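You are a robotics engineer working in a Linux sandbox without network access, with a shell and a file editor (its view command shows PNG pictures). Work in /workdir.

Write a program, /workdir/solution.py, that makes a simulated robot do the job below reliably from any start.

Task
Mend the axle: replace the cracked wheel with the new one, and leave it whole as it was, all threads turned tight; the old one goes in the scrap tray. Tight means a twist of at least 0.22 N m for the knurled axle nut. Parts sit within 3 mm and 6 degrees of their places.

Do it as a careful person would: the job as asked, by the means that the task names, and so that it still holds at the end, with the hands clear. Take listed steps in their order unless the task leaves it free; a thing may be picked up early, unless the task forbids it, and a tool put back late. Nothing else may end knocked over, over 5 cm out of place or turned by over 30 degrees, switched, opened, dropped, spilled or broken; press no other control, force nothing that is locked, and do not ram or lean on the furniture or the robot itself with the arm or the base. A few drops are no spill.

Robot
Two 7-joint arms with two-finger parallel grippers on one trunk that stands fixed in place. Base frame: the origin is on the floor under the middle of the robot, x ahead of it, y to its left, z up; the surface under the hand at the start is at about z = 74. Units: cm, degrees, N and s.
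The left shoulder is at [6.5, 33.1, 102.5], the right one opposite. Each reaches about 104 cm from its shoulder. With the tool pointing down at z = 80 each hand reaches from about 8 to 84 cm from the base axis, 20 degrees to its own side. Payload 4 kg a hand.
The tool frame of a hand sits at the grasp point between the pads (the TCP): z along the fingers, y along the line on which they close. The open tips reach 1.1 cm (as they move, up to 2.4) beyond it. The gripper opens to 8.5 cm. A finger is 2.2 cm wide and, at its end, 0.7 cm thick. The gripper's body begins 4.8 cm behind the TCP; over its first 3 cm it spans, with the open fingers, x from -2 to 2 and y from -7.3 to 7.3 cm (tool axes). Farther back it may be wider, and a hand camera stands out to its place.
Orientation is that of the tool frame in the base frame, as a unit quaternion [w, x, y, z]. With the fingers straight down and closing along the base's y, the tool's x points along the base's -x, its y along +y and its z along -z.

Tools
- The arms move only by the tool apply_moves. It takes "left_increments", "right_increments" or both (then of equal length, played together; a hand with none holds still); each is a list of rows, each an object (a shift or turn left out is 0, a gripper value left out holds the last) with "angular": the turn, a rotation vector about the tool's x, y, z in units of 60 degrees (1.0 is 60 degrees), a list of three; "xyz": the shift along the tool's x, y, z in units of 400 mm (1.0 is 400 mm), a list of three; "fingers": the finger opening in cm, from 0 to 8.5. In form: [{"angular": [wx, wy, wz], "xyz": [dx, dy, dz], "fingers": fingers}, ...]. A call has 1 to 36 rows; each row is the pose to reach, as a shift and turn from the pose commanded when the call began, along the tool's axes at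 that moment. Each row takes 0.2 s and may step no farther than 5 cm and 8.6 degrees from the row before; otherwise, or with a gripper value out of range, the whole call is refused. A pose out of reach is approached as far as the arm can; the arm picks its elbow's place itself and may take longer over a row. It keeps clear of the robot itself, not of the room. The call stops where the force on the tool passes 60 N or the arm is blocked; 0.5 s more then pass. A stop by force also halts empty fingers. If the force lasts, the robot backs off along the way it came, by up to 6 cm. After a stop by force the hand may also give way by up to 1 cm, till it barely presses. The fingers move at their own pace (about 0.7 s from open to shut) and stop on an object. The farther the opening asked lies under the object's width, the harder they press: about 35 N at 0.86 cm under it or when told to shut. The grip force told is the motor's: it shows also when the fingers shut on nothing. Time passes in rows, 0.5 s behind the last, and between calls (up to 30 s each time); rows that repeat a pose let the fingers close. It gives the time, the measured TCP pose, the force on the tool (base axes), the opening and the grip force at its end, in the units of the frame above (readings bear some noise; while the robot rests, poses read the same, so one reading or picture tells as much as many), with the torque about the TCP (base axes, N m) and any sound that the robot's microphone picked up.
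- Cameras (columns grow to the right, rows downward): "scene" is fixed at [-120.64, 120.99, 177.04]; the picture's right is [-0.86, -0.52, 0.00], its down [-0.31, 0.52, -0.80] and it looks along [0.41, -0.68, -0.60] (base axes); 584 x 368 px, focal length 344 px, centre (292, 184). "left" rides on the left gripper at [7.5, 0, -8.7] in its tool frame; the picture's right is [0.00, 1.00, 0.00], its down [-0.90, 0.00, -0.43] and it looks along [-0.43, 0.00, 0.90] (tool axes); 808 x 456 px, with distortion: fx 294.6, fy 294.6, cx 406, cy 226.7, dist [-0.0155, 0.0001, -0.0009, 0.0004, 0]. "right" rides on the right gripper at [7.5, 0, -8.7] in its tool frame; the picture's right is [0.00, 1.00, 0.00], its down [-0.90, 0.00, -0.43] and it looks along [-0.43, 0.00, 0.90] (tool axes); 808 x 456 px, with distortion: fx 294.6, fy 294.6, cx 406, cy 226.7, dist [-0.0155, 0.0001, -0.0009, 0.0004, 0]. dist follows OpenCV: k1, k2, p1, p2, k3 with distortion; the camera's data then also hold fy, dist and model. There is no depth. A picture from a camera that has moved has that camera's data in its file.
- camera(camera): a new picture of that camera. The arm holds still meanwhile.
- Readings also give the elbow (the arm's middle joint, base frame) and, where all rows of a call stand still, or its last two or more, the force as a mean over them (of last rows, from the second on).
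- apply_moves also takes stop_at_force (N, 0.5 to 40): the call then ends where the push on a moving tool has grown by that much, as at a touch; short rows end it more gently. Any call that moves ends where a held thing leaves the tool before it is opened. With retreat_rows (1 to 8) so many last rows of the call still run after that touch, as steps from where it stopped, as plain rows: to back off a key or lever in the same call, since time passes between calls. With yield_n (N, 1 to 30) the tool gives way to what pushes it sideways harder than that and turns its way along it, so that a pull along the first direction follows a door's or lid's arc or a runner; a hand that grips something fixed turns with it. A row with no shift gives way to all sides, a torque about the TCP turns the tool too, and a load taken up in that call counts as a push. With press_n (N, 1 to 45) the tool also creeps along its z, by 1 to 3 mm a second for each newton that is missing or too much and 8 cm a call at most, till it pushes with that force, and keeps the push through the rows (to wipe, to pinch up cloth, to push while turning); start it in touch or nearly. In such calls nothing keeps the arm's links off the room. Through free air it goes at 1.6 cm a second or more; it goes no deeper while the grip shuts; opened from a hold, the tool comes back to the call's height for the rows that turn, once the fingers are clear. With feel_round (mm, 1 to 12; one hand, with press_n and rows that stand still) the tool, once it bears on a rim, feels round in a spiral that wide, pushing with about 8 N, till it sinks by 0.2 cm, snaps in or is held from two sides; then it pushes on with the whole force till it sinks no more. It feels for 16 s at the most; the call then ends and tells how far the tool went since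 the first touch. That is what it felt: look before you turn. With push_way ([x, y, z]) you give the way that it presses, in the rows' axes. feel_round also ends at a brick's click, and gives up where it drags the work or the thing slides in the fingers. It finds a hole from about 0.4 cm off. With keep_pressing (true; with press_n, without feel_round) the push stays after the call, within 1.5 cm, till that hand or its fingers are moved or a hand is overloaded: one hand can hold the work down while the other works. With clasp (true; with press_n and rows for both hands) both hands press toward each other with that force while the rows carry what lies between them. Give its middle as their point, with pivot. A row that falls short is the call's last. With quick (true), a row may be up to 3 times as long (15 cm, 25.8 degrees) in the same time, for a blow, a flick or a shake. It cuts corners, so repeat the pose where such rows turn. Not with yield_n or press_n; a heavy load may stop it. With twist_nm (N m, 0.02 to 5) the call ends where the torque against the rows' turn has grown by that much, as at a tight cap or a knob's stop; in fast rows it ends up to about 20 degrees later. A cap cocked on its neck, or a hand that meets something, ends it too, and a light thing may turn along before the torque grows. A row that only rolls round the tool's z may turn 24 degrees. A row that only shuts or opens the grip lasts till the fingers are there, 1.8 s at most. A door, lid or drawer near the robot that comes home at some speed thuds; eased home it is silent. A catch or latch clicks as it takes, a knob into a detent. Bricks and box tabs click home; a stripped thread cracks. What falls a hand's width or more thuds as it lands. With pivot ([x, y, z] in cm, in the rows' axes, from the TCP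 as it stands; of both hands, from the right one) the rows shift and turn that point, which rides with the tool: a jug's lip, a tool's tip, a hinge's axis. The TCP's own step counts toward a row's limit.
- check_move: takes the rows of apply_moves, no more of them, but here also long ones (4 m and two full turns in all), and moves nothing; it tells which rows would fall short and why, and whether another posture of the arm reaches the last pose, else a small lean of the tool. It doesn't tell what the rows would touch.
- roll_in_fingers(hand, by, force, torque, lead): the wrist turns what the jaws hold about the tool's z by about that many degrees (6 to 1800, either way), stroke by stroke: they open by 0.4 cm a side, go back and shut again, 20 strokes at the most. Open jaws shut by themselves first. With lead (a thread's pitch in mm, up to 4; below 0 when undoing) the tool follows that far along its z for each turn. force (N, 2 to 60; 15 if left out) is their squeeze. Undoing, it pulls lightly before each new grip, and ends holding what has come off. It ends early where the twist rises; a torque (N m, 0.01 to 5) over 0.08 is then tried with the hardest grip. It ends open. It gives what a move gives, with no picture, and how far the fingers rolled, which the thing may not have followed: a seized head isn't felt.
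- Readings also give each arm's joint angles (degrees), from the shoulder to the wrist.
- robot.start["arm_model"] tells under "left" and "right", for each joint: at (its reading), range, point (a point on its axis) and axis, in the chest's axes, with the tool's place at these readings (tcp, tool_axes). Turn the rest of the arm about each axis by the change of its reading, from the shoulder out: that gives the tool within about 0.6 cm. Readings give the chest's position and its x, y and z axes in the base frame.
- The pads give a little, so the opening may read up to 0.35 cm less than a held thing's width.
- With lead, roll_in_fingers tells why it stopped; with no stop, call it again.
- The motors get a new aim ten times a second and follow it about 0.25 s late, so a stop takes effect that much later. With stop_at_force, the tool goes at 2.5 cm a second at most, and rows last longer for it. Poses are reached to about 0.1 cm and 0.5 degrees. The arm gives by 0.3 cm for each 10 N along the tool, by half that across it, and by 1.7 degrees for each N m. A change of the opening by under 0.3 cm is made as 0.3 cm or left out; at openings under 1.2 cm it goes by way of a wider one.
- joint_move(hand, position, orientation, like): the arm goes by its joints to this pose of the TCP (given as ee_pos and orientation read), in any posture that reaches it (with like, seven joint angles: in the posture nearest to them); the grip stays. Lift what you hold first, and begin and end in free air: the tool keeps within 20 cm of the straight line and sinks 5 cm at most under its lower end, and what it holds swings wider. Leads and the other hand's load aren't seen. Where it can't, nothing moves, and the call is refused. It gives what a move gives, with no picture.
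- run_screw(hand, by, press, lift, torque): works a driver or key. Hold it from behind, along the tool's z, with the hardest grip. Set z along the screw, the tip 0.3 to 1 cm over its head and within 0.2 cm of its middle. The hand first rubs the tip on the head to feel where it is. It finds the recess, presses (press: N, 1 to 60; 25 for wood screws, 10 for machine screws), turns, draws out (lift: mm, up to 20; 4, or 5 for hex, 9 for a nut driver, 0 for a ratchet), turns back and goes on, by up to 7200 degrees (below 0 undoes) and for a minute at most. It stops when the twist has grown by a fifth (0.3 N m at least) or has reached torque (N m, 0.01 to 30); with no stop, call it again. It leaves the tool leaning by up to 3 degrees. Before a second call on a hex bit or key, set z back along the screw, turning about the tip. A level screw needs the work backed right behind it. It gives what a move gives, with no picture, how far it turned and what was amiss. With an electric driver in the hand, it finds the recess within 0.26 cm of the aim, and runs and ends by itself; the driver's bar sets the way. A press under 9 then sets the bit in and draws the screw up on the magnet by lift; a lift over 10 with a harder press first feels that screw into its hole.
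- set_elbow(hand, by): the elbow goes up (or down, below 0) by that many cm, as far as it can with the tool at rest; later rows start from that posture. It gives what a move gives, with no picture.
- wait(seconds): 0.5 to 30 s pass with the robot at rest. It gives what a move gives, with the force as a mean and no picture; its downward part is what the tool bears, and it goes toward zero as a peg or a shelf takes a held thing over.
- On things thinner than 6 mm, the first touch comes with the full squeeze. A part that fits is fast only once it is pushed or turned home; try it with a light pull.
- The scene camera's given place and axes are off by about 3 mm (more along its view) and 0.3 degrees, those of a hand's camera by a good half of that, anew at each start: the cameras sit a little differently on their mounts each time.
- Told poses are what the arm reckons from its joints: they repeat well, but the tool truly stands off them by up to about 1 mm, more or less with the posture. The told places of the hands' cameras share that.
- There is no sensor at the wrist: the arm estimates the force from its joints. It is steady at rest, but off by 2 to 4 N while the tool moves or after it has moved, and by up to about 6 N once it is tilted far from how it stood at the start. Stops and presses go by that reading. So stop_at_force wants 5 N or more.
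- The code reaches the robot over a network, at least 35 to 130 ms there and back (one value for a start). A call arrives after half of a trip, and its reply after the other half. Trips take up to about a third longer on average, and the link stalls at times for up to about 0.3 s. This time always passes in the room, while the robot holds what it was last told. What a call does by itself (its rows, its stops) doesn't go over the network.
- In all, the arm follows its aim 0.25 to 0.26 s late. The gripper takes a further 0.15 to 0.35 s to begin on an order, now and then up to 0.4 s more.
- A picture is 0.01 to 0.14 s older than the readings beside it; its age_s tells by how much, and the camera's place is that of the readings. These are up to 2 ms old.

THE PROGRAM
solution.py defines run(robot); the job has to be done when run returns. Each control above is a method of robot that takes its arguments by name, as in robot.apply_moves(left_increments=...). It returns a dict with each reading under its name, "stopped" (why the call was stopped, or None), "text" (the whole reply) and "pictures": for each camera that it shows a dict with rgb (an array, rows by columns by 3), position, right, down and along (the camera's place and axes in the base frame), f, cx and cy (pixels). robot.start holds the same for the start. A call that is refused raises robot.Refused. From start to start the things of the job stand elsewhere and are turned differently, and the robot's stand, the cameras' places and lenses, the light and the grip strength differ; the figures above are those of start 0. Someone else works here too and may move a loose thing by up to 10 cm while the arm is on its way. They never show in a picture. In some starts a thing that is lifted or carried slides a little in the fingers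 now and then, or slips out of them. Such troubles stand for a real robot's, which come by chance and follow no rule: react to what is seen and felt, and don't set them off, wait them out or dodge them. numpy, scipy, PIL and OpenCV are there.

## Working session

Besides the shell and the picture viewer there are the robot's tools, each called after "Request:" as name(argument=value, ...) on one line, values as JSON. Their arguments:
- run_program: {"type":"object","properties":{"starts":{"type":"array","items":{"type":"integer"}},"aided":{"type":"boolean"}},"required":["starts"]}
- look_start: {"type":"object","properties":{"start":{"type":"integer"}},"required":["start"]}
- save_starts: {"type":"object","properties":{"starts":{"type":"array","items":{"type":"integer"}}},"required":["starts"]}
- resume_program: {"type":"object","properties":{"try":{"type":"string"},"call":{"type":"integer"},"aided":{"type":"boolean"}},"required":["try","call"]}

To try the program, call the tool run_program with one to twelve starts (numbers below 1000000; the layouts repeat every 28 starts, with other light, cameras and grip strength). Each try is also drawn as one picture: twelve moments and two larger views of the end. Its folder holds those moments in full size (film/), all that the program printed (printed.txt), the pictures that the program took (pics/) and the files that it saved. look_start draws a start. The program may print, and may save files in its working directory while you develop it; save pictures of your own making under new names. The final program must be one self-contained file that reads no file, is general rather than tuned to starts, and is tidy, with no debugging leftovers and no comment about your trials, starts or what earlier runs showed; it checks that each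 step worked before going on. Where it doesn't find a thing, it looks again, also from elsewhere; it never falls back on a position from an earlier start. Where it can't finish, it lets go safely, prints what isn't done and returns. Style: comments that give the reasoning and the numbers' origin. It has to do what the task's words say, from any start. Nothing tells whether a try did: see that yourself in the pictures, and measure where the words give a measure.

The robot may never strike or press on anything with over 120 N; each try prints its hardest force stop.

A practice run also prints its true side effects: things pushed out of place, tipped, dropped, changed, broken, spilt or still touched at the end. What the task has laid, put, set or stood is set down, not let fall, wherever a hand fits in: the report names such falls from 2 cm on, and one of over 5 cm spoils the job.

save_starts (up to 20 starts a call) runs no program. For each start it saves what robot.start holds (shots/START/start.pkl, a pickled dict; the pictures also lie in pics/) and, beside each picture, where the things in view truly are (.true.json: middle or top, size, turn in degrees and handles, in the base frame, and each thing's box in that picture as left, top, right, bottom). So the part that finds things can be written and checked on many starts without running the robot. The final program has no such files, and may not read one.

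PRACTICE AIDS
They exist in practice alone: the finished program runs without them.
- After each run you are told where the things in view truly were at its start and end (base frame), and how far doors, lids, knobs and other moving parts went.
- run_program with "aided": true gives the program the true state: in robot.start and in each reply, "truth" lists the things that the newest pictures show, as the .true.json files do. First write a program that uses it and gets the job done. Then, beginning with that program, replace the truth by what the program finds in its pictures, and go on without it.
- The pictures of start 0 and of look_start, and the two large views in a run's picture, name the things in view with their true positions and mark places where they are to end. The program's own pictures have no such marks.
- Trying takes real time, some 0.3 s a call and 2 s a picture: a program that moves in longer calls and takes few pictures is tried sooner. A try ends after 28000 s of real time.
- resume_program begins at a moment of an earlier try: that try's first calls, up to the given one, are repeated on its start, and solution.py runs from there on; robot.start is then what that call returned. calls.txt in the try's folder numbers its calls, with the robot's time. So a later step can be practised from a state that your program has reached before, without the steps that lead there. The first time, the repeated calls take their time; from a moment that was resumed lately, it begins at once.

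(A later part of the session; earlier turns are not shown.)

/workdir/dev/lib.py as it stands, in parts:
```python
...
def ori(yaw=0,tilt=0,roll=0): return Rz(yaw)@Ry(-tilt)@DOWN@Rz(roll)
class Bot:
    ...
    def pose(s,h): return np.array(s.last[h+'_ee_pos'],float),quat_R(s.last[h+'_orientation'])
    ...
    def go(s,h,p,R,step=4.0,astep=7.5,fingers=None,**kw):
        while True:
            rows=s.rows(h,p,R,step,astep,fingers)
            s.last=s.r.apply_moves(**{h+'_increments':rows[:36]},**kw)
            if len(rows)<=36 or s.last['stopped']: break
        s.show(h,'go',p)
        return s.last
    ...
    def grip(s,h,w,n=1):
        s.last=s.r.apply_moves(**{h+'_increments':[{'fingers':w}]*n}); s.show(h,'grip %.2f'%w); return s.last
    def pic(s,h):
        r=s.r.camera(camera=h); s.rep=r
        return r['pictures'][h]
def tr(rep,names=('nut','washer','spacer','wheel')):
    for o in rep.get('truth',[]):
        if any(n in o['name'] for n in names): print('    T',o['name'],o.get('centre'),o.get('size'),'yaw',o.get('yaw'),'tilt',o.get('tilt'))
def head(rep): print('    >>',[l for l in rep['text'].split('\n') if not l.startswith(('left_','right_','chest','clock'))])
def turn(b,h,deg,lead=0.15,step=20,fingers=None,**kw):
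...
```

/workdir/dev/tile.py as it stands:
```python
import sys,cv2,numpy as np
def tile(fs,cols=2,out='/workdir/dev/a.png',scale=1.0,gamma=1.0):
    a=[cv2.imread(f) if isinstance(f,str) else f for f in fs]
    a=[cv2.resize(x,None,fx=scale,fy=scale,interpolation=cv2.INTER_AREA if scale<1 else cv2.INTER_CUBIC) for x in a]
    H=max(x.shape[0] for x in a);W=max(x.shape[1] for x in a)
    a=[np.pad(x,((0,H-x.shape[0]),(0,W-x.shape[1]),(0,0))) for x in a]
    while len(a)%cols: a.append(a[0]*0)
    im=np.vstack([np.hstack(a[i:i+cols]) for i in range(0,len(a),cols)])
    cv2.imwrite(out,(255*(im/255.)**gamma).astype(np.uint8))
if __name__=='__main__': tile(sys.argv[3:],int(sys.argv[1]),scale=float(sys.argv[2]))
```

```bash
cd /workdir; cat dev/lib.py > solution.py; cat >> solution.py <<'E'
def run(robot):
    b=Bot(robot)
    h='left'
    b.pic(h)
    for k in range(12):
        b.grip(h,4.6)
        turn(b,h,-120,lead=0,step=23)
        b.grip(h,2.5)
        turn(b,h,120,step=8,twist_nm=0.4)
        if b.last['stopped']: break
    turn(b,h,-15)
    for k in range(24):
        turn(b,h,3); head(b.last)
E
tail -1 runs/008_start0/calls.txt
```

```text
101 231.9 s apply_moves
```

Request:
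resume_program(try="008_start0", call=101, aided=true)

```text
start 0: the program ran to its end; ended at 313 s after 54 calls; force stops 0; side effects: axle nut is still touched; picture: runs/009_start0/film.png
truly, at the start (base frame, cm): wheel middle [60.0, 17.0, 77.8], turned -90.0 degrees; wheel middle [50.6, 36.4, 76.2], turned 62.0 degrees; wheel middle [60.0, 17.0, 91.0], turned -90.0 degrees; brass axle washer middle [60.0, 17.0, 93.4], turned -90.0 degrees; knurled axle nut middle [60.0, 17.0, 94.5], turned -90.0 degrees; cracked wheel middle [60.0, 17.0, 84.4], turned -90.0 degrees; scrap tray top [81.0, -13.6, 74.4], turned -117.0 degrees
truly, at the end (base frame, cm): wheel middle [60.0, 17.0, 77.8], turned -90.0 degrees; wheel middle [50.6, 36.4, 76.2], turned 62.0 degrees; wheel middle [60.0, 17.0, 90.9], turned -95.0 degrees; brass axle washer middle [60.0, 17.0, 93.4], turned -96.0 degrees; knurled axle nut middle [60.0, 17.0, 94.4], turned -51.0 degrees; cracked wheel middle [60.0, 17.0, 84.4], turned -92.0 degrees; scrap tray top [81.0, -13.6, 74.4], turned -117.0 degrees; axle leaflet middle [80.6, 28.1, 87.3], turned -88.0 degrees; scrap tray middle [81.0, -13.6, 75.4], turned -117.0 degrees
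bout the tool's z of: [250.0, -170.0]"]
turn 3 [60.01, 17.08, 95.97] F [1.7, 0.5, 0.3] T [-0.13, -0.06, 0.45] w 3.57 j7 -6.5 t 303.7 None [([60.0, 17.0, 94.4], -51.0, 0)]
    >> ["left joints allow a turn about the tool's z of: [240.0, -180.0]"]
turn 3 [59.98, 17.07, 95.97] F [1.0, 0.5, 0.0] T [-0.13, 0.08, 0.42] w 3.57 j7 -3.6 t 304.5 None [([60.0, 17.0, 94.4], -51.0, 0)]
    >> ["left joints allow a turn about the tool's z of: [240.0, -180.0]"]
turn 3 [60.0, 17.07, 95.97] F [1.8, 0.5, -0.5] T [-0.23, 0.18, 0.38] w 3.6 j7 -0.8 t 305.3 None [([60.0, 17.0, 94.4], -51.0, 0)]
    >> ["left joints allow a turn about the tool's z of: [240.0, -180.0]"]
turn 3 [60.01, 17.07, 95.97] F [1.4, 0.5, -0.4] T [-0.18, 0.12, 0.39] w 3.6 j7 1.9 t 306.1 None [([60.0, 17.0, 94.4], -51.0, 0)]
    >> ["left joints allow a turn about the tool's z of: [230.0, -180.0]"]
turn 3 [60.02, 17.07, 95.97] F [0.8, 0.6, -0.1] T [-0.11, 0.01, 0.15] w 3.57 j7 4.6 t 306.9 None [([60.0, 17.0, 94.4], -51.0, 0)]
    >> ["left joints allow a turn about the tool's z of: [230.0, -190.0]"]
turn 3 [59.97, 17.06, 95.97] F [0.4, 1.0, -0.3] T [-0.22, 0.03, 0.23] w 3.57 j7 7.5 t 307.8 None [([60.0, 17.0, 94.4], -51.0, 0)]
    >> ["left joints allow a turn about the tool's z of: [230.0, -190.0]"]
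turn 3 [59.96, 17.06, 95.98] F [1.2, 1.1, 0.0] T [-0.06, 0.15, 0.25] w 3.51 j7 10.0 t 308.6 None [([60.0, 17.0, 94.4], -51.0, 0)]
    >> ["left joints allow a turn about the tool's z of: [220.0, -190.0]"]
turn 3 [59.99, 17.07, 95.98] F [1.2, 0.1, -0.5] T [-0.16, 0.03, 0.35] w 3.51 j7 13.1 t 309.4 None [([60.0, 17.0, 94.4], -51.0, 0)]
    >> ["left joints allow a turn about the tool's z of: [220.0, -200.0]"]
turn 3 [59.98, 17.07, 95.98] F [1.2, 0.2, -0.4] T [-0.05, 0.01, 0.43] w 3.57 j7 15.6 t 310.2 None [([60.0, 17.0, 94.4], -51.0, 0)]
    >> ["left joints allow a turn about the tool's z of: [220.0, -200.0]"]
turn 3 [59.98, 17.06, 95.96] F [0.7, 0.5, 0.2] T [-0.13, 0.03, 0.34] w 3.6 j7 18.7 t 311.0 None [([60.0, 17.0, 94.4], -51.0, 0)]
    >> ["left joints allow a turn about the tool's z of: [220.0, -200.0]"]
turn 3 [59.98, 17.07, 95.96] F [0.9, 1.2, -0.3] T [-0.21, 0.04, 0.28] w 3.6 j7 21.3 t 311.8 None [([60.0, 17.0, 94.4], -51.0, 0)]
    >> ["left joints allow a turn about the tool's z of: [210.0, -210.0]"]
turn 3 [59.99, 17.07, 95.95] F [0.9, 0.5, -0.5] T [-0.14, 0.06, 0.21] w 3.6 j7 24.1 t 312.6 None [([60.0, 17.0, 94.4], -51.0, 0)]
    >> ["left joints allow a turn about the tool's z of: [210.0, -210.0]"]
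```

```bash
cd /workdir; cat runs/009_start0/printed.txt | grep -v '^grip' | grep -v "joints allow.*\"\]$"| cut -c1-200 | head -16
```

```text
turn -120 [59.89, 17.11, 96.32] F [0.0, 0.6, -0.4] T [-0.04, -0.05, 0.0] w 4.65 j7 -50.5 t 235.4 None [([60.0, 17.0, 94.7], -64.0, 0)]
turn 120 [59.98, 17.08, 96.23] F [4.5, -0.9, 0.7] T [-0.17, 0.23, -0.08] w 3.51 j7 57.0 t 240.2 None [([60.0, 17.0, 94.7], 176.0, 0)]
turn -120 [59.89, 17.1, 96.27] F [0.3, 0.1, -0.3] T [-0.04, 0.0, -0.08] w 4.65 j7 -46.5 t 244.4 None [([60.0, 17.0, 94.7], 176.0, 0)]
turn 120 [59.99, 17.09, 96.2] F [3.1, -1.1, 0.5] T [-0.24, 0.19, -0.01] w 3.6 j7 62.5 t 249.2 None [([60.0, 17.0, 94.6], 56.0, 0)]
turn -120 [59.92, 17.13, 96.17] F [0.9, 1.1, 0.8] T [-0.26, 0.02, 0.04] w 4.59 j7 -44.3 t 252.9 None [([60.0, 17.0, 94.6], 56.0, 0)]
turn 120 [60.0, 17.02, 96.11] F [4.1, -0.4, 1.3] T [-0.44, 0.37, -0.14] w 3.57 j7 64.6 t 258.0 None [([60.0, 17.0, 94.6], -64.0, 0)]
turn -120 [59.9, 17.12, 96.07] F [1.6, 0.9, 0.4] T [-0.15, 0.19, 0.05] w 4.65 j7 -43.6 t 261.7 None [([60.0, 17.0, 94.6], -64.0, 0)]
turn 120 [59.99, 17.07, 96.13] F [3.5, -1.4, 0.1] T [-0.14, 0.02, 0.17] w 3.51 j7 65.9 t 266.7 None [([60.0, 17.0, 94.5], 176.0, 0)]
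turn -120 [59.93, 17.08, 96.09] F [0.8, 0.4, -0.2] T [-0.17, 0.02, 0.14] w 4.65 j7 -43.2 t 270.5 None [([60.0, 17.0, 94.5], 176.0, 0)]
turn 120 [60.0, 17.06, 96.03] F [2.3, -0.6, -0.3] T [-0.26, 0.0, 0.02] w 3.6 j7 67.1 t 275.5 None [([60.0, 17.0, 94.5], 56.0, 0)]
turn -120 [59.95, 17.11, 96.0] F [0.3, 0.4, -0.7] T [-0.14, -0.07, -0.08] w 4.59 j7 -42.5 t 279.3 None [([60.0, 17.0, 94.5], 56.0, 0)]
turn 120 [59.9, 17.22, 95.96] F [-0.9, 0.4, 1.2] T [-0.14, -0.1, 0.35] w 3.57 j7 67.5 t 285.3 None [([60.0, 17.0, 94.4], -51.0, 0)]
turn -120 [59.91, 17.06, 95.97] F [-0.3, 0.9, 1.3] T [-0.18, -0.06, -0.08] w 4.65 j7 -41.9 t 289.1 None [([60.0, 17.0, 94.4], -51.0, 0)]
turn 120 [59.94, 17.0, 95.96] F [0.6, -0.1, 0.4] T [-0.03, 0.19, -0.01] w 3.57 j7 -28.8 t 291.5 stopped in row 3 (left hand): the torque grew by the amount asked; the commanded pose is now the measure
turn -15 [59.96, 16.99, 95.97] F [0.0, 1.4, 0.6] T [-0.35, -0.36, -0.05] w 3.57 j7 -42.2 t 292.4 None [([60.0, 17.0, 94.4], -36.0, 0)]
turn 3 [59.95, 16.99, 95.97] F [1.0, 0.8, 0.9] T [-0.19, -0.06, 0.04] w 3.57 j7 -39.9 t 293.2 None [([60.0, 17.0, 94.4], -39.0, 0)]
```

```bash
cd /workdir; cat runs/009_start0/printed.txt | grep '^turn' | sed -n 15,30p | sed 's/F \[[^]]*\]//' | cut -c1-150
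```

```text
turn -15 [59.96, 16.99, 95.97]  T [-0.35, -0.36, -0.05] w 3.57 j7 -42.2 t 292.4 None [([60.0, 17.0, 94.4], -36.0, 0)]
turn 3 [59.95, 16.99, 95.97]  T [-0.19, -0.06, 0.04] w 3.57 j7 -39.9 t 293.2 None [([60.0, 17.0, 94.4], -39.0, 0)]
turn 3 [59.95, 16.99, 95.96]  T [-0.11, 0.17, -0.05] w 3.57 j7 -37.0 t 294.0 None [([60.0, 17.0, 94.4], -42.0, 0)]
turn 3 [59.95, 17.0, 95.96]  T [-0.04, 0.13, 0.19] w 3.57 j7 -34.5 t 294.8 None [([60.0, 17.0, 94.4], -44.0, 0)]
turn 3 [59.95, 17.0, 95.96]  T [-0.34, -0.34, 0.23] w 3.57 j7 -32.0 t 295.6 None [([60.0, 17.0, 94.4], -47.0, 0)]
turn 3 [59.95, 17.01, 95.96]  T [-0.18, -0.1, 0.17] w 3.57 j7 -29.1 t 296.4 None [([60.0, 17.0, 94.4], -50.0, 0)]
turn 3 [59.96, 17.02, 95.96]  T [-0.33, -0.01, 0.51] w 3.57 j7 -26.2 t 297.3 None [([60.0, 17.0, 94.4], -51.0, 0)]
turn 3 [59.95, 17.01, 95.95]  T [-0.31, -0.04, 0.35] w 3.57 j7 -23.3 t 298.1 None [([60.0, 17.0, 94.4], -51.0, 0)]
turn 3 [59.93, 17.0, 95.95]  T [-0.24, -0.07, 0.39] w 3.6 j7 -20.5 t 299.7 None [([60.0, 17.0, 94.4], -51.0, 0)]
turn 3 [60.0, 17.07, 95.95]  T [-0.2, -0.05, 0.16] w 3.57 j7 -17.4 t 300.5 None [([60.0, 17.0, 94.4], -51.0, 0)]
turn 3 [60.01, 17.08, 95.95]  T [-0.31, 0.1, 0.25] w 3.57 j7 -14.8 t 301.3 None [([60.0, 17.0, 94.4], -51.0, 0)]
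turn 3 [60.01, 17.08, 95.96]  T [-0.18, 0.08, 0.28] w 3.57 j7 -12.1 t 302.1 None [([60.0, 17.0, 94.4], -51.0, 0)]
turn 3 [59.97, 17.06, 95.96]  T [-0.08, 0.16, 0.39] w 3.51 j7 -9.7 t 302.9 None [([60.0, 17.0, 94.4], -51.0, 0)]
turn 3 [60.01, 17.08, 95.97]  T [-0.13, -0.06, 0.45] w 3.57 j7 -6.5 t 303.7 None [([60.0, 17.0, 94.4], -51.0, 0)]
turn 3 [59.98, 17.07, 95.97]  T [-0.13, 0.08, 0.42] w 3.57 j7 -3.6 t 304.5 None [([60.0, 17.0, 94.4], -51.0, 0)]
turn 3 [60.0, 17.07, 95.97]  T [-0.23, 0.18, 0.38] w 3.6 j7 -0.8 t 305.3 None [([60.0, 17.0, 94.4], -51.0, 0)]
```

```bash
cd /workdir; cat > dev/vis0.py <<'E'
import numpy as np, cv2, json, pickle
def load(png):
    p=json.load(open(png[:-4]+'.json')); p['rgb']=cv2.imread(png)[:,:,::-1].copy()
    for k in ('position','right','down','along'): p[k]=np.array(p[k],float)
    return p
def project(p,X):
    d=np.asarray(X,float)-p['position']
    z=d@p['along']; x=d@p['right']/z; y=d@p['down']/z
    k1,k2,p1,p2,k3=p.get('dist',[0]*5)
    r2=x*x+y*y; s=1+k1*r2+k2*r2**2+k3*r2**3
    xd=x*s+2*p1*x*y+p2*(r2+2*x*x); yd=y*s+p1*(r2+2*y*y)+2*p2*x*y
    uv=np.stack([p['cx']+p['f']*xd,p['cy']+p.get('fy',p['f'])*yd],-1)
    uv[(z<=0)|(r2>6)]=-1e4
    return uv
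def ortho(p,z,x0,x1,y0,y1,res):
    xs=np.arange(x1,x0,-res); ys=np.arange(y1,y0,-res)
    X=np.stack(np.broadcast_arrays(xs[:,None],ys[None,:],z),-1)
    uv=project(p,X).astype(np.float32)
    return cv2.remap(p['rgb'],uv[...,0],uv[...,1],cv2.INTER_LINEAR)
E
python3 - <<'E'
import sys; sys.path.insert(0,'/workdir/dev')
from vis0 import *; from tile import tile
ims=[]
for s in range(28):
    d=pickle.load(open(f'shots/{s}/start.pkl','rb'))
    a=[ortho(d['pictures'][c],74,10,110,-70,75,0.4) for c in ('left','right')]
    im=np.where((a[0].astype(int).sum(2)>a[1].astype(int).sum(2))[...,None],a[0],a[1])[:,:,::-1].copy()
    for x in range(20,110,20): cv2.line(im,(0,int((110-x)/.4)),(12,int((110-x)/.4)),(0,255,0),1); cv2.putText(im,str(x),(12,int((110-x)/.4)+4),0,.35,(0,255,0))
    for y in range(-60,70,20): cv2.putText(im,str(y),(int((75-y)/.4)-6,245),0,.35,(0,255,0))
    cv2.putText(im,str(s),(330,20),0,.7,(0,0,255),2)
    ims.append(im)
tile(ims,5)
E
```

```text
(no output)
```

View /workdir/dev/a.png

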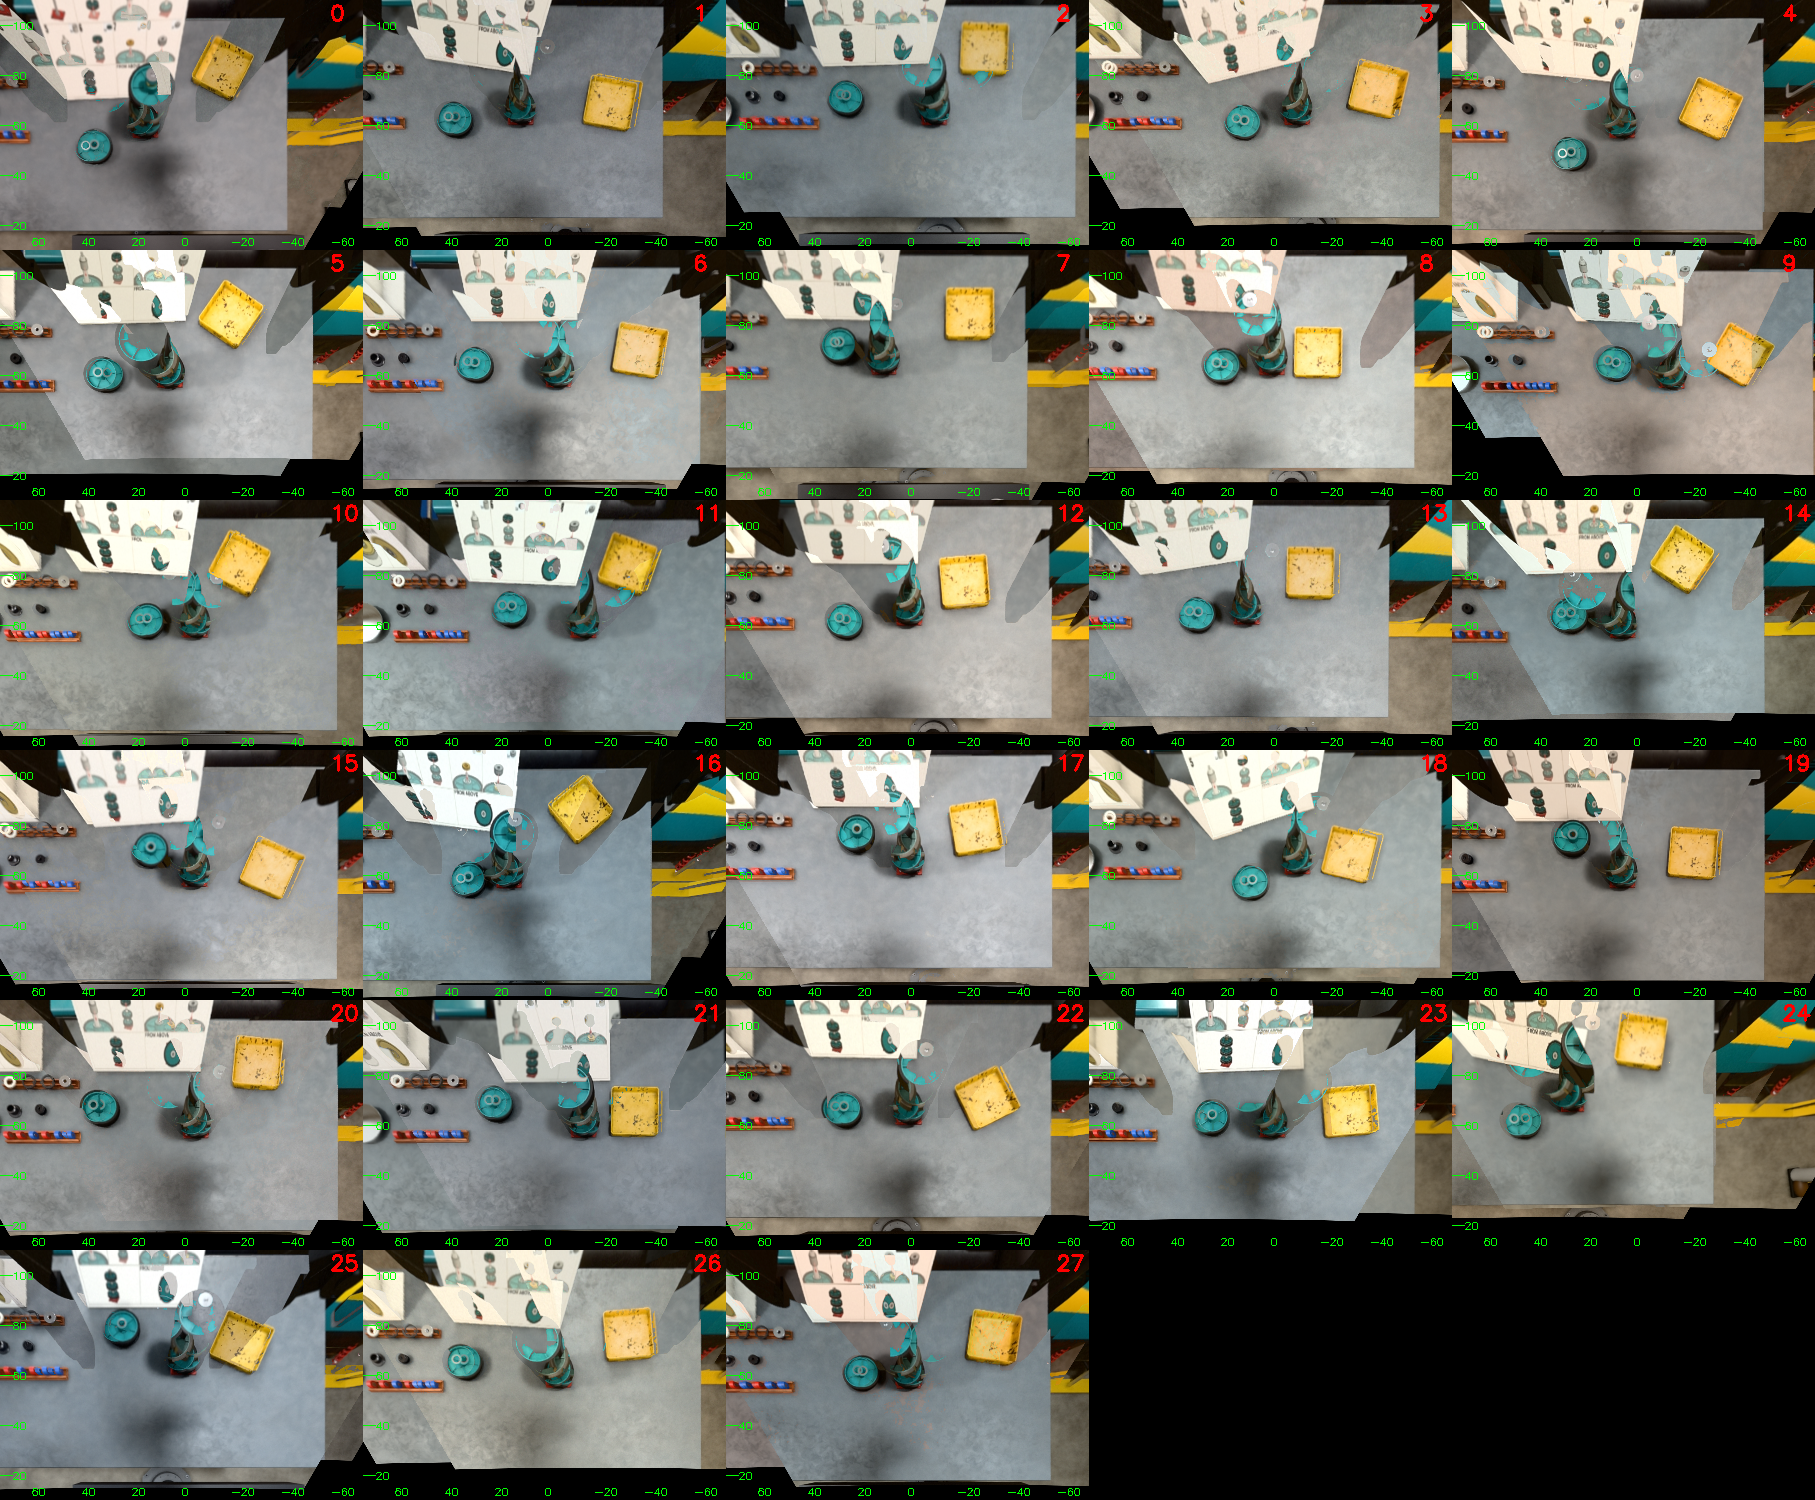

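```bash
cd /workdir; python3 -c "
import pickle
for s in range(28):
    d=pickle.load(open(f'shots/{s}/start.pkl','rb')); print(s,d['left_joint angles'],d['right_joint angles'],d['left_orientation'],d['pictures']['left']['f'],d['pictures']['right']['f'],d['pictures']['left']['rgb'].shape,d['pictures']['left']['dist'])
" | head -12
cat >> dev/lib.py <<'E'
TILT=38
def tcp_for(xy,ztip,R,tilt):
    t=np.radians(tilt)
    corner=np.array([-1.1 if tilt else 0,0,2.32])
    return np.array([xy[0],xy[1],ztip])-R@corner
def fine(b,h,p,R,n=3):
    for k in range(n):
        if np.linalg.norm(b.pose(h)[0]-p)<0.05: break
        b.go(h,p,R)
E
cat dev/lib.py > solution.py; cat >> solution.py <<'E'
def run(robot):
    b=Bot(robot)
    h='left'
    ax=[60,17]
    p,R=b.pose(h)
    b.go(h,p+[0,0,1],ori(0,0,-240)); b.pic(h)
    b.go(h,p+[0,0,1],ori(0,0,-180)); b.pic(h)
    V=ori(0,0,-180)
    b.go(h,[40,12,99],V); b.go(h,[40,12,79],V); b.go(h,[40,12,75],V,step=.3,stop_at_force=6); tr(b.last,['nut'])
    b.grip(h,5); b.go(h,[40,12,81],V); b.pic(h); tr(b.rep,['nut'])
    b.go(h,[40,12,100],V); b.go(h,[60,17,100],V,fingers=4.4); b.pic(h)
    b.go(h,[60,17,95.65],V,step=1);fine(b,h,np.array([60,17,95.65]),V)
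    b.grip(h,2.6); b.pic(h)
    b.go(h,[60,17,99],V,step=.5); b.pic(h); tr(b.rep,['washer'])
    b.go(h,[40,2,99],V); b.go(h,[40,2,79],V); b.go(h,[40,2,75],V,step=.3,stop_at_force=6); tr(b.last,['washer'])
    b.grip(h,5); b.go(h,[40,2,81],V); b.pic(h); tr(b.rep,['washer'])
    b.go(h,[40,2,100],V)
    T=ori(0,TILT,-180)
    def take(zt,w,name,spot,zput):
        b.go(h,tcp_for(ax,97,T,TILT),T,fingers=w+1.6); b.pic(h)
        q=tcp_for(ax,zt,T,TILT)
        b.go(h,q,T,step=.5,stop_at_force=8); fine(b,h,q,T); b.pic(h)
        b.grip(h,0); b.pic(h)
        b.go(h,tcp_for(ax,zt+96.5-zput,T,TILT),T,step=.5,stop_at_force=15); b.pic(h); tr(b.rep,[name])
        b.go(h,tcp_for(spot,zt+96.5-zput,T,TILT),T)
        b.go(h,tcp_for(spot,zt+75-zput,T,TILT),T); b.pic(h)
        b.go(h,tcp_for(spot,zt+73-zput,T,TILT),T,step=.3,stop_at_force=6); tr(b.last,[name])
        b.grip(h,w+1.6)
        b.go(h,tcp_for(spot,81,T,TILT),T); b.pic(h); tr(b.rep,[name])
        b.go(h,tcp_for(spot,97,T,TILT),T)
    take(91.9,3.8,'wheel',[48,-10],88.8)
    take(86.9,3.0,'spacer',[62,-2],86.6)
    take(85.3,3.8,'cracked',[62,-18],82.2)
E
```

```text
0 [79.4, -8.4, 45.2, 75.1, 6.4, 110.8, 147.6] [19.7, 22.8, -21.4, 66.6, 8.3, 91.9, 140.7] [0.0, -0.002, 1.0, 0.0] 294.6 294.6 (456, 808, 3) [-0.0155  0.0001 -0.0009  0.0004  0.    ]
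1 [-2.8, 1.7, -14.9, 86.9, 0.4, 91.4, 167.9] [33.2, 8.9, -3.4, 67.6, 0.4, 103.5, 143.4] [0.001, 0.0, 1.0, 0.0] 294.6 294.6 (456, 808, 3) [-0.0155  0.0001 -0.0009  0.0004  0.    ]
2 [0.7, 16.5, -34.3, 77.2, 9.2, 88.9, 146.0] [29.7, -0.4, 1.9, 74.9, 0.0, 105.5, 152.3] [0.001, 0.001, 1.0, 0.0] 294.6 294.6 (456, 808, 3) [-0.0155  0.0001 -0.0009  0.0004  0.    ]
3 [16.1, 20.4, -21.9, 70.3, 7.5, 90.7, 143.3] [-42.5, 13.4, -73.3, 80.2, 12.9, 95.7, 150.9] [0.0, 0.0, 1.0, 0.0] 294.6 294.6 (456, 808, 3) [-0.0155  0.0001 -0.0009  0.0004  0.    ]
4 [32.7, 1.7, 3.3, 72.3, -0.1, 105.9, 150.5] [0.1, 16.7, -35.2, 77.2, 9.5, 89.0, 145.8] [0.0, -0.001, 1.0, 0.0] 294.6 294.6 (456, 808, 3) [-0.0155  0.0001 -0.0009  0.0004  0.    ]
5 [-3.9, 6.5, -23.2, 76.5, 2.6, 97.6, 161.2] [12.0, 20.0, -26.7, 71.5, 8.8, 90.5, 142.9] [0.0, 0.0, 1.0, 0.0] 294.6 294.6 (456, 808, 3) [-0.0155  0.0001 -0.0009  0.0004  0.    ]
6 [28.2, 6.0, -6.0, 70.8, 0.6, 103.2, 145.9] [-7.1, 16.2, -42.1, 79.1, 10.8, 88.9, 145.7] [0.0, 0.0, 1.0, -0.001] 294.6 294.6 (456, 808, 3) [-0.0155  0.0001 -0.0009  0.0004  0.    ]
7 [100.2, -10.0, 60.1, 74.0, 9.3, 110.7, 142.8] [39.5, 13.6, -0.9, 64.7, 0.2, 101.6, 139.7] [0.001, 0.0, 1.0, -0.001] 294.6 294.6 (456, 808, 3) [-0.0155  0.0001 -0.0009  0.0004  0.    ]
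8 [-0.8, 8.2, -22.9, 77.6, 3.2, 94.8, 158.4] [34.1, 8.5, -2.6, 74.3, 0.3, 97.2, 143.3] [0.0, 0.0, 1.0, 0.0] 294.6 294.6 (456, 808, 3) [-0.0155  0.0001 -0.0009  0.0004  0.    ]
9 [24.0, 36.5, -14.1, 38.0, 8.7, 106.1, 147.0] [-48.5, 22.6, -91.3, 84.6, 22.6, 95.5, 139.5] [0.0, 0.0, 1.0, 0.0] 294.6 294.6 (456, 808, 3) [-0.0155  0.0001 -0.0009  0.0004  0.    ]
10 [35.8, 9.4, -0.6, 66.3, 0.1, 104.2, 143.6] [54.3, -2.1, 25.6, 78.3, 1.0, 103.7, 151.7] [0.0, 0.0, 1.0, 0.0] 294.6 294.6 (456, 808, 3) [-0.0155  0.0001 -0.0009  0.0004  0.    ]
11 [25.4, 8.2, -12.2, 71.1, 1.7, 100.9, 142.8] [-46.1, 23.1, -88.5, 87.8, 23.1, 91.4, 138.4] [0.0, 0.0, 1.0, 0.0] 294.6 294.6 (456, 808, 3) [-0.0155  0.0001 -0.0009  0.0004  0.    ]
```

Request:
resume_program(try="007_start0", call=53, aided=true)

```text
start 0: the program did not end by itself; ended at 30878 s after 36362 calls; force stops 0; side effects: axle wheel2 is still touched; picture: runs/010_start0/film.png
truly, at the start (base frame, cm): wheel middle [60.0, 17.0, 77.8], turned -90.0 degrees; wheel middle [50.6, 36.4, 76.2], turned 62.0 degrees; wheel middle [60.0, 17.0, 91.0], turned -90.0 degrees; brass axle washer middle [60.0, 17.0, 93.4], turned -90.0 degrees; knurled axle nut middle [60.0, 17.0, 94.5], turned -90.0 degrees; cracked wheel middle [60.0, 17.0, 84.4], turned -90.0 degrees; scrap tray top [81.0, -13.6, 74.4], turned -117.0 degrees
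truly, at the end (base frame, cm): wheel middle [60.0, 17.0, 77.8], turned -90.0 degrees; wheel middle [50.6, 36.4, 76.2], turned 62.0 degrees; axle spacer middle [60.0, 17.0, 87.7], turned -86.0 degrees; wheel middle [52.1, -0.1, 97.8], turned -79.0 degrees; brass axle washer middle [40.2, 2.0, 74.2], turned -84.0 degrees; knurled axle nut middle [40.0, 11.9, 74.8], turned -121.0 degrees; cracked wheel middle [60.0, 17.0, 84.4], turned -87.0 degrees; scrap tray top [81.0, -13.6, 74.4], turned -117.0 degrees; scrap tray middle [81.0, -13.6, 75.4], turned -117.0 degrees; axle leaflet middle [80.6, 28.1, 87.3], turned -88.0 degrees
 as far along as the tool got
    T brass axle washer [40.2, 2.0, 74.3] [3.2, 3.2, 0.5] yaw -84.0 tilt 0
grip 5.00 left None -> [40.18, 2.01, 76.41] F [1.2, 1.1, 1.3] T [-0.15, 0.16, 0.01] w 4.95 g 0.1 J [29.8, 44.7, -19.4, 102.9, 24.6, 36.4, -63.9] t 167.9 stop None
go left [40, 2, 81] -> [40.02, 2.08, 81.0] F [0.7, 0.1, 0.6] T [-0.19, -0.12, 0.01] w 4.95 g 0.1 J [27.2, 39.9, -22.6, 101.6, 21.2, 42.5, -60.6] t 168.9 stop None
    T brass axle washer [40.2, 2.0, 74.2] [3.2, 3.2, 0.5] yaw -84.0 tilt 0
go left [40, 2, 100] -> [39.87, 2.33, 99.39] F [-1.3, 6.1, -10.4] T [-0.53, 0.32, 0.13] w 4.95 g 0.1 J [18.6, 27.6, -35.3, 85.8, 15.1, 72.5, -56.0] t 171.0 stop None
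go left [59.44, 17.0, 99.51] -> [59.67, 16.52, 100.44] F [1.1, 0.9, 1.7] T [-0.08, 0.09, -0.14] w 5.37 g 0.0 J [13.2, 18.0, -15.7, 107.8, 50.7, 27.6, -66.6] t 173.8 stop None
go left [59.44, 17.0, 94.41] -> [59.52, 17.08, 94.54] F [1.9, 1.4, 1.3] T [-0.15, 0.12, -0.09] w 5.37 g 0.0 J [20.7, 22.5, -5.4, 113.5, 65.4, 19.2, -83.8] t 177.9 stop None
go left [59.44, 17.0, 94.41] -> [59.33, 16.99, 94.37] F [1.6, 1.1, 1.7] T [-0.22, 0.16, -0.12] w 5.37 g 0.0 J [19.6, 22.7, -6.8, 113.1, 63.5, 19.6, -81.3] t 178.7 stop None
go left [59.44, 17.0, 94.41] -> [59.51, 17.01, 94.4] F [1.5, 0.5, 2.4] T [0.0, 0.19, -0.12] w 5.37 g 0.0 J [19.0, 22.9, -7.8, 113.2, 66.2, 20.1, -83.7] t 179.6 stop None
go left [59.44, 17.0, 94.41] -> [59.47, 16.97, 94.45] F [1.0, 0.3, 2.2] T [-0.1, 0.2, -0.11] w 5.4 g 0.0 J [18.6, 22.8, -8.1, 113.1, 65.2, 19.9, -83.4] t 180.4 stop None
grip 0.00 left None -> [59.46, 17.01, 94.46] F [0.8, 0.9, 2.1] T [-0.21, 0.1, -0.05] w 3.96 g 34.2 J [18.6, 22.7, -8.0, 113.1, 65.2, 20.1, -83.5] t 182.3 stop None
go left [59.44, 17.0, 102.11] -> [59.41, 16.89, 102.03] F [2.1, 0.9, -0.3] T [-0.14, 0.29, -0.01] w 3.96 g 34.1 J [9.8, 16.7, -19.3, 106.1, 46.3, 30.5, -61.6] t 186.3 stop None
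    T wheel [60.0, 17.0, 77.8] [13.1, 13.1, 4.4] yaw -90.0 tilt 0
    T wheel [50.6, 36.4, 76.2] [13.1, 13.1, 4.4] yaw 62.0 tilt 0
    T wheel [60.0, 16.9, 98.6] [13.1, 13.1, 4.4] yaw -85.0 tilt 1
    T cracked wheel [60.0, 17.0, 84.4] [13.1, 13.1, 4.4] yaw -87.0 tilt 0
go left [47.44, -10.0, 102.11] -> [51.6, 0.35, 101.6] F [13.6, 30.1, -8.6] T [-3.94, 1.36, -1.96] w 3.96 g 34.4 J [32.8, 21.0, -21.0, 99.8, 50.0, 44.1, -84.6] t 188.4 stop None
go left [47.44, -10.0, 80.61] -> [51.61, 0.34, 101.58] F [13.5, 29.9, -8.1] T [-3.99, 1.37, -2.01] w 3.96 g 34.8 J [32.7, 21.0, -21.0, 99.8, 49.9, 44.0, -84.5] t 189.2 stop None
```

```bash
cd /workdir; cat runs/010_start0/printed.txt | sed 's/ T \[[^]]*\]//; s/go left//' | cut -c1-190 | grep -v 'T wheel \[60.0, 17.0, 77.8\|T wheel \[50.6'
```

```text
 [60.05, 16.96, 100.01] -> [60.03, 16.94, 100.04] F [0.8, 1.4, -1.2] w 3.57 g 20.7 J [46.0, 50.1, 72.7, 63.8, -47.3, 94.6, -47.2] t 134.3 stop None
 [60.05, 16.96, 100.01] -> [59.99, 16.98, 100.0] F [0.3, 0.5, -1.7] w 3.57 g 20.7 J [43.2, 45.5, 61.1, 64.3, -38.9, 89.5, 9.0] t 136.8 stop None
 [40, 12, 99] -> [39.99, 11.99, 98.94] F [1.4, 0.4, -0.3] w 3.57 g 20.5 J [81.6, 28.1, 73.6, 100.4, -27.8, 73.0, -1.1] t 138.8 stop None
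 [40, 12, 79] -> [39.97, 12.02, 78.97] F [1.1, 1.2, 0.2] w 3.57 g 20.6 J [67.2, 45.0, 53.8, 116.2, -51.7, 46.6, 18.0] t 140.4 stop None
 [40, 12, 75] -> [40.08, 12.01, 76.35] F [0.1, 1.3, 1.4] w 3.57 g 20.6 J [64.8, 47.6, 50.1, 116.6, -55.4, 43.5, 20.3] t 143.4 stop stopped in row 12 (left hand): the force on the tool change
    T knurled axle nut [40.1, 12.0, 74.8] [3.6, 3.6, 1.6] yaw -121.0 tilt 0
grip 5.00 left None -> [39.97, 11.94, 76.36] F [0.4, 1.1, 1.2] w 4.95 g 0.0 J [65.0, 47.6, 50.1, 116.7, -55.4, 43.5, 20.2] t 144.6 stop None
 [40, 12, 81] -> [40.05, 12.06, 81.04] F [0.5, 0.7, -0.5] w 4.95 g 0.0 J [68.0, 42.3, 55.0, 115.3, -47.8, 48.3, 15.0] t 145.6 stop None
    T knurled axle nut [40.0, 11.9, 74.8] [3.6, 3.6, 1.6] yaw -121.0 tilt 0
 [40, 12, 100] -> [40.03, 11.94, 100.02] F [0.1, 0.3, -0.4] w 4.95 g 0.0 J [81.4, 26.5, 72.8, 99.3, -26.4, 73.9, -2.6] t 147.4 stop None
 [60, 17, 100] -> [59.99, 17.15, 99.75] F [0.3, 0.9, -1.1] w 4.35 g 0.1 J [42.4, 45.7, 59.8, 63.7, -38.1, 89.8, 8.1] t 149.3 stop None
 [60.0, 17.0, 95.65] -> [59.97, 16.94, 95.69] F [1.3, 0.5, -0.3] w 4.35 g 0.0 J [43.7, 47.2, 58.6, 69.2, -38.8, 83.3, 9.4] t 151.0 stop None
 [60.0, 17.0, 95.65] -> [60.05, 17.03, 95.68] F [1.6, 0.9, -0.2] w 4.35 g 0.2 J [43.8, 47.3, 59.4, 69.5, -39.8, 83.3, 10.7] t 151.8 stop None
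 [60.0, 17.0, 95.65] -> [59.99, 16.91, 95.71] F [1.4, 0.4, -1.3] w 4.35 g 0.0 J [44.0, 47.5, 59.5, 69.2, -39.4, 83.7, 10.3] t 152.6 stop None
 [60.0, 17.0, 95.65] -> [59.94, 17.08, 95.6] F [1.5, 0.2, -1.5] w 4.35 g 0.1 J [43.5, 47.4, 59.2, 69.5, -39.9, 83.7, 10.4] t 153.4 stop None
grip 2.60 left None -> [59.95, 17.09, 95.62] F [1.3, 0.2, -1.4] w 3.15 g 17.1 J [43.4, 47.4, 59.2, 69.5, -39.9, 83.7, 10.4] t 154.7 stop None
 [60, 17, 99] -> [60.03, 17.04, 98.97] F [0.9, 0.0, -0.3] w 3.15 g 18.1 J [43.0, 45.8, 59.5, 65.1, -37.8, 87.9, 8.5] t 156.8 stop None
    T brass axle washer [60.1, 17.0, 96.8] [3.2, 3.2, 0.5] yaw -84.0 tilt 1
 [40, 2, 99] -> [40.07, 2.14, 98.97] F [5.9, 4.0, -3.0] w 3.15 g 17.4 J [81.0, 35.1, 67.5, 88.7, -34.0, 79.7, -11.1] t 158.9 stop None
 [40, 2, 79] -> [40.45, 2.04, 79.04] F [0.3, 1.3, -0.5] w 3.15 g 16.6 J [29.4, 41.9, -20.6, 102.2, 24.2, 39.9, -63.2] t 163.9 stop None
 [40, 2, 75] -> [40.16, 2.01, 76.41] F [1.1, 1.0, 1.0] w 3.15 g 18.0 J [29.8, 44.7, -19.4, 103.0, 24.6, 36.4, -63.9] t 166.7 stop stopped in row 11 (left hand): the force on the tool changed
    T brass axle washer [40.2, 2.0, 74.3] [3.2, 3.2, 0.5] yaw -84.0 tilt 0
grip 5.00 left None -> [40.18, 2.01, 76.41] F [1.2, 1.1, 1.3] w 4.95 g 0.1 J [29.8, 44.7, -19.4, 102.9, 24.6, 36.4, -63.9] t 167.9 stop None
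 [40, 2, 81] -> [40.02, 2.08, 81.0] F [0.7, 0.1, 0.6] w 4.95 g 0.1 J [27.2, 39.9, -22.6, 101.6, 21.2, 42.5, -60.6] t 168.9 stop None
    T brass axle washer [40.2, 2.0, 74.2] [3.2, 3.2, 0.5] yaw -84.0 tilt 0
 [40, 2, 100] -> [39.87, 2.33, 99.39] F [-1.3, 6.1, -10.4] w 4.95 g 0.1 J [18.6, 27.6, -35.3, 85.8, 15.1, 72.5, -56.0] t 171.0 stop None
 [59.44, 17.0, 99.51] -> [59.67, 16.52, 100.44] F [1.1, 0.9, 1.7] w 5.37 g 0.0 J [13.2, 18.0, -15.7, 107.8, 50.7, 27.6, -66.6] t 173.8 stop None
 [59.44, 17.0, 94.41] -> [59.52, 17.08, 94.54] F [1.9, 1.4, 1.3] w 5.37 g 0.0 J [20.7, 22.5, -5.4, 113.5, 65.4, 19.2, -83.8] t 177.9 stop None
 [59.44, 17.0, 94.41] -> [59.33, 16.99, 94.37] F [1.6, 1.1, 1.7] w 5.37 g 0.0 J [19.6, 22.7, -6.8, 113.1, 63.5, 19.6, -81.3] t 178.7 stop None
 [59.44, 17.0, 94.41] -> [59.51, 17.01, 94.4] F [1.5, 0.5, 2.4] w 5.37 g 0.0 J [19.0, 22.9, -7.8, 113.2, 66.2, 20.1, -83.7] t 179.6 stop None
 [59.44, 17.0, 94.41] -> [59.47, 16.97, 94.45] F [1.0, 0.3, 2.2] w 5.4 g 0.0 J [18.6, 22.8, -8.1, 113.1, 65.2, 19.9, -83.4] t 180.4 stop None
grip 0.00 left None -> [59.46, 17.01, 94.46] F [0.8, 0.9, 2.1] w 3.96 g 34.2 J [18.6, 22.7, -8.0, 113.1, 65.2, 20.1, -83.5] t 182.3 stop None
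 [59.44, 17.0, 102.11] -> [59.41, 16.89, 102.03] F [2.1, 0.9, -0.3] w 3.96 g 34.1 J [9.8, 16.7, -19.3, 106.1, 46.3, 30.5, -61.6] t 186.3 stop None
    T wheel [60.0, 16.9, 98.6] [13.1, 13.1, 4.4] yaw -85.0 tilt 1
    T cracked wheel [60.0, 17.0, 84.4] [13.1, 13.1, 4.4] yaw -87.0 tilt 0
 [47.44, -10.0, 102.11] -> [51.6, 0.35, 101.6] F [13.6, 30.1, -8.6] w 3.96 g 34.4 J [32.8, 21.0, -21.0, 99.8, 50.0, 44.1, -84.6] t 188.4 stop None
 [47.44, -10.0, 80.61] -> [51.61, 0.34, 101.58] F [13.5, 29.9, -8.1] w 3.96 g 34.8 J [32.7, 21.0, -21.0, 99.8, 49.9, 44.0, -84.5] t 189.2 stop None
```

```bash
cd /workdir; du -sh runs/*; ls runs/010_start0/pics/*.png | wc -l; cd runs/010_start0; python3 /workdir/dev/tile.py 3 0.75 $(ls pics/*left.png | head -12)  film/05*.png
```

```text
10M	runs/003_start0
12M	runs/004_start0
9.0M	runs/005_start0
6.5M	runs/006_start0
6.7M	runs/007_start0
5.4M	runs/008_start0
5.3M	runs/009_start0
11M	runs/010_start0
12
```

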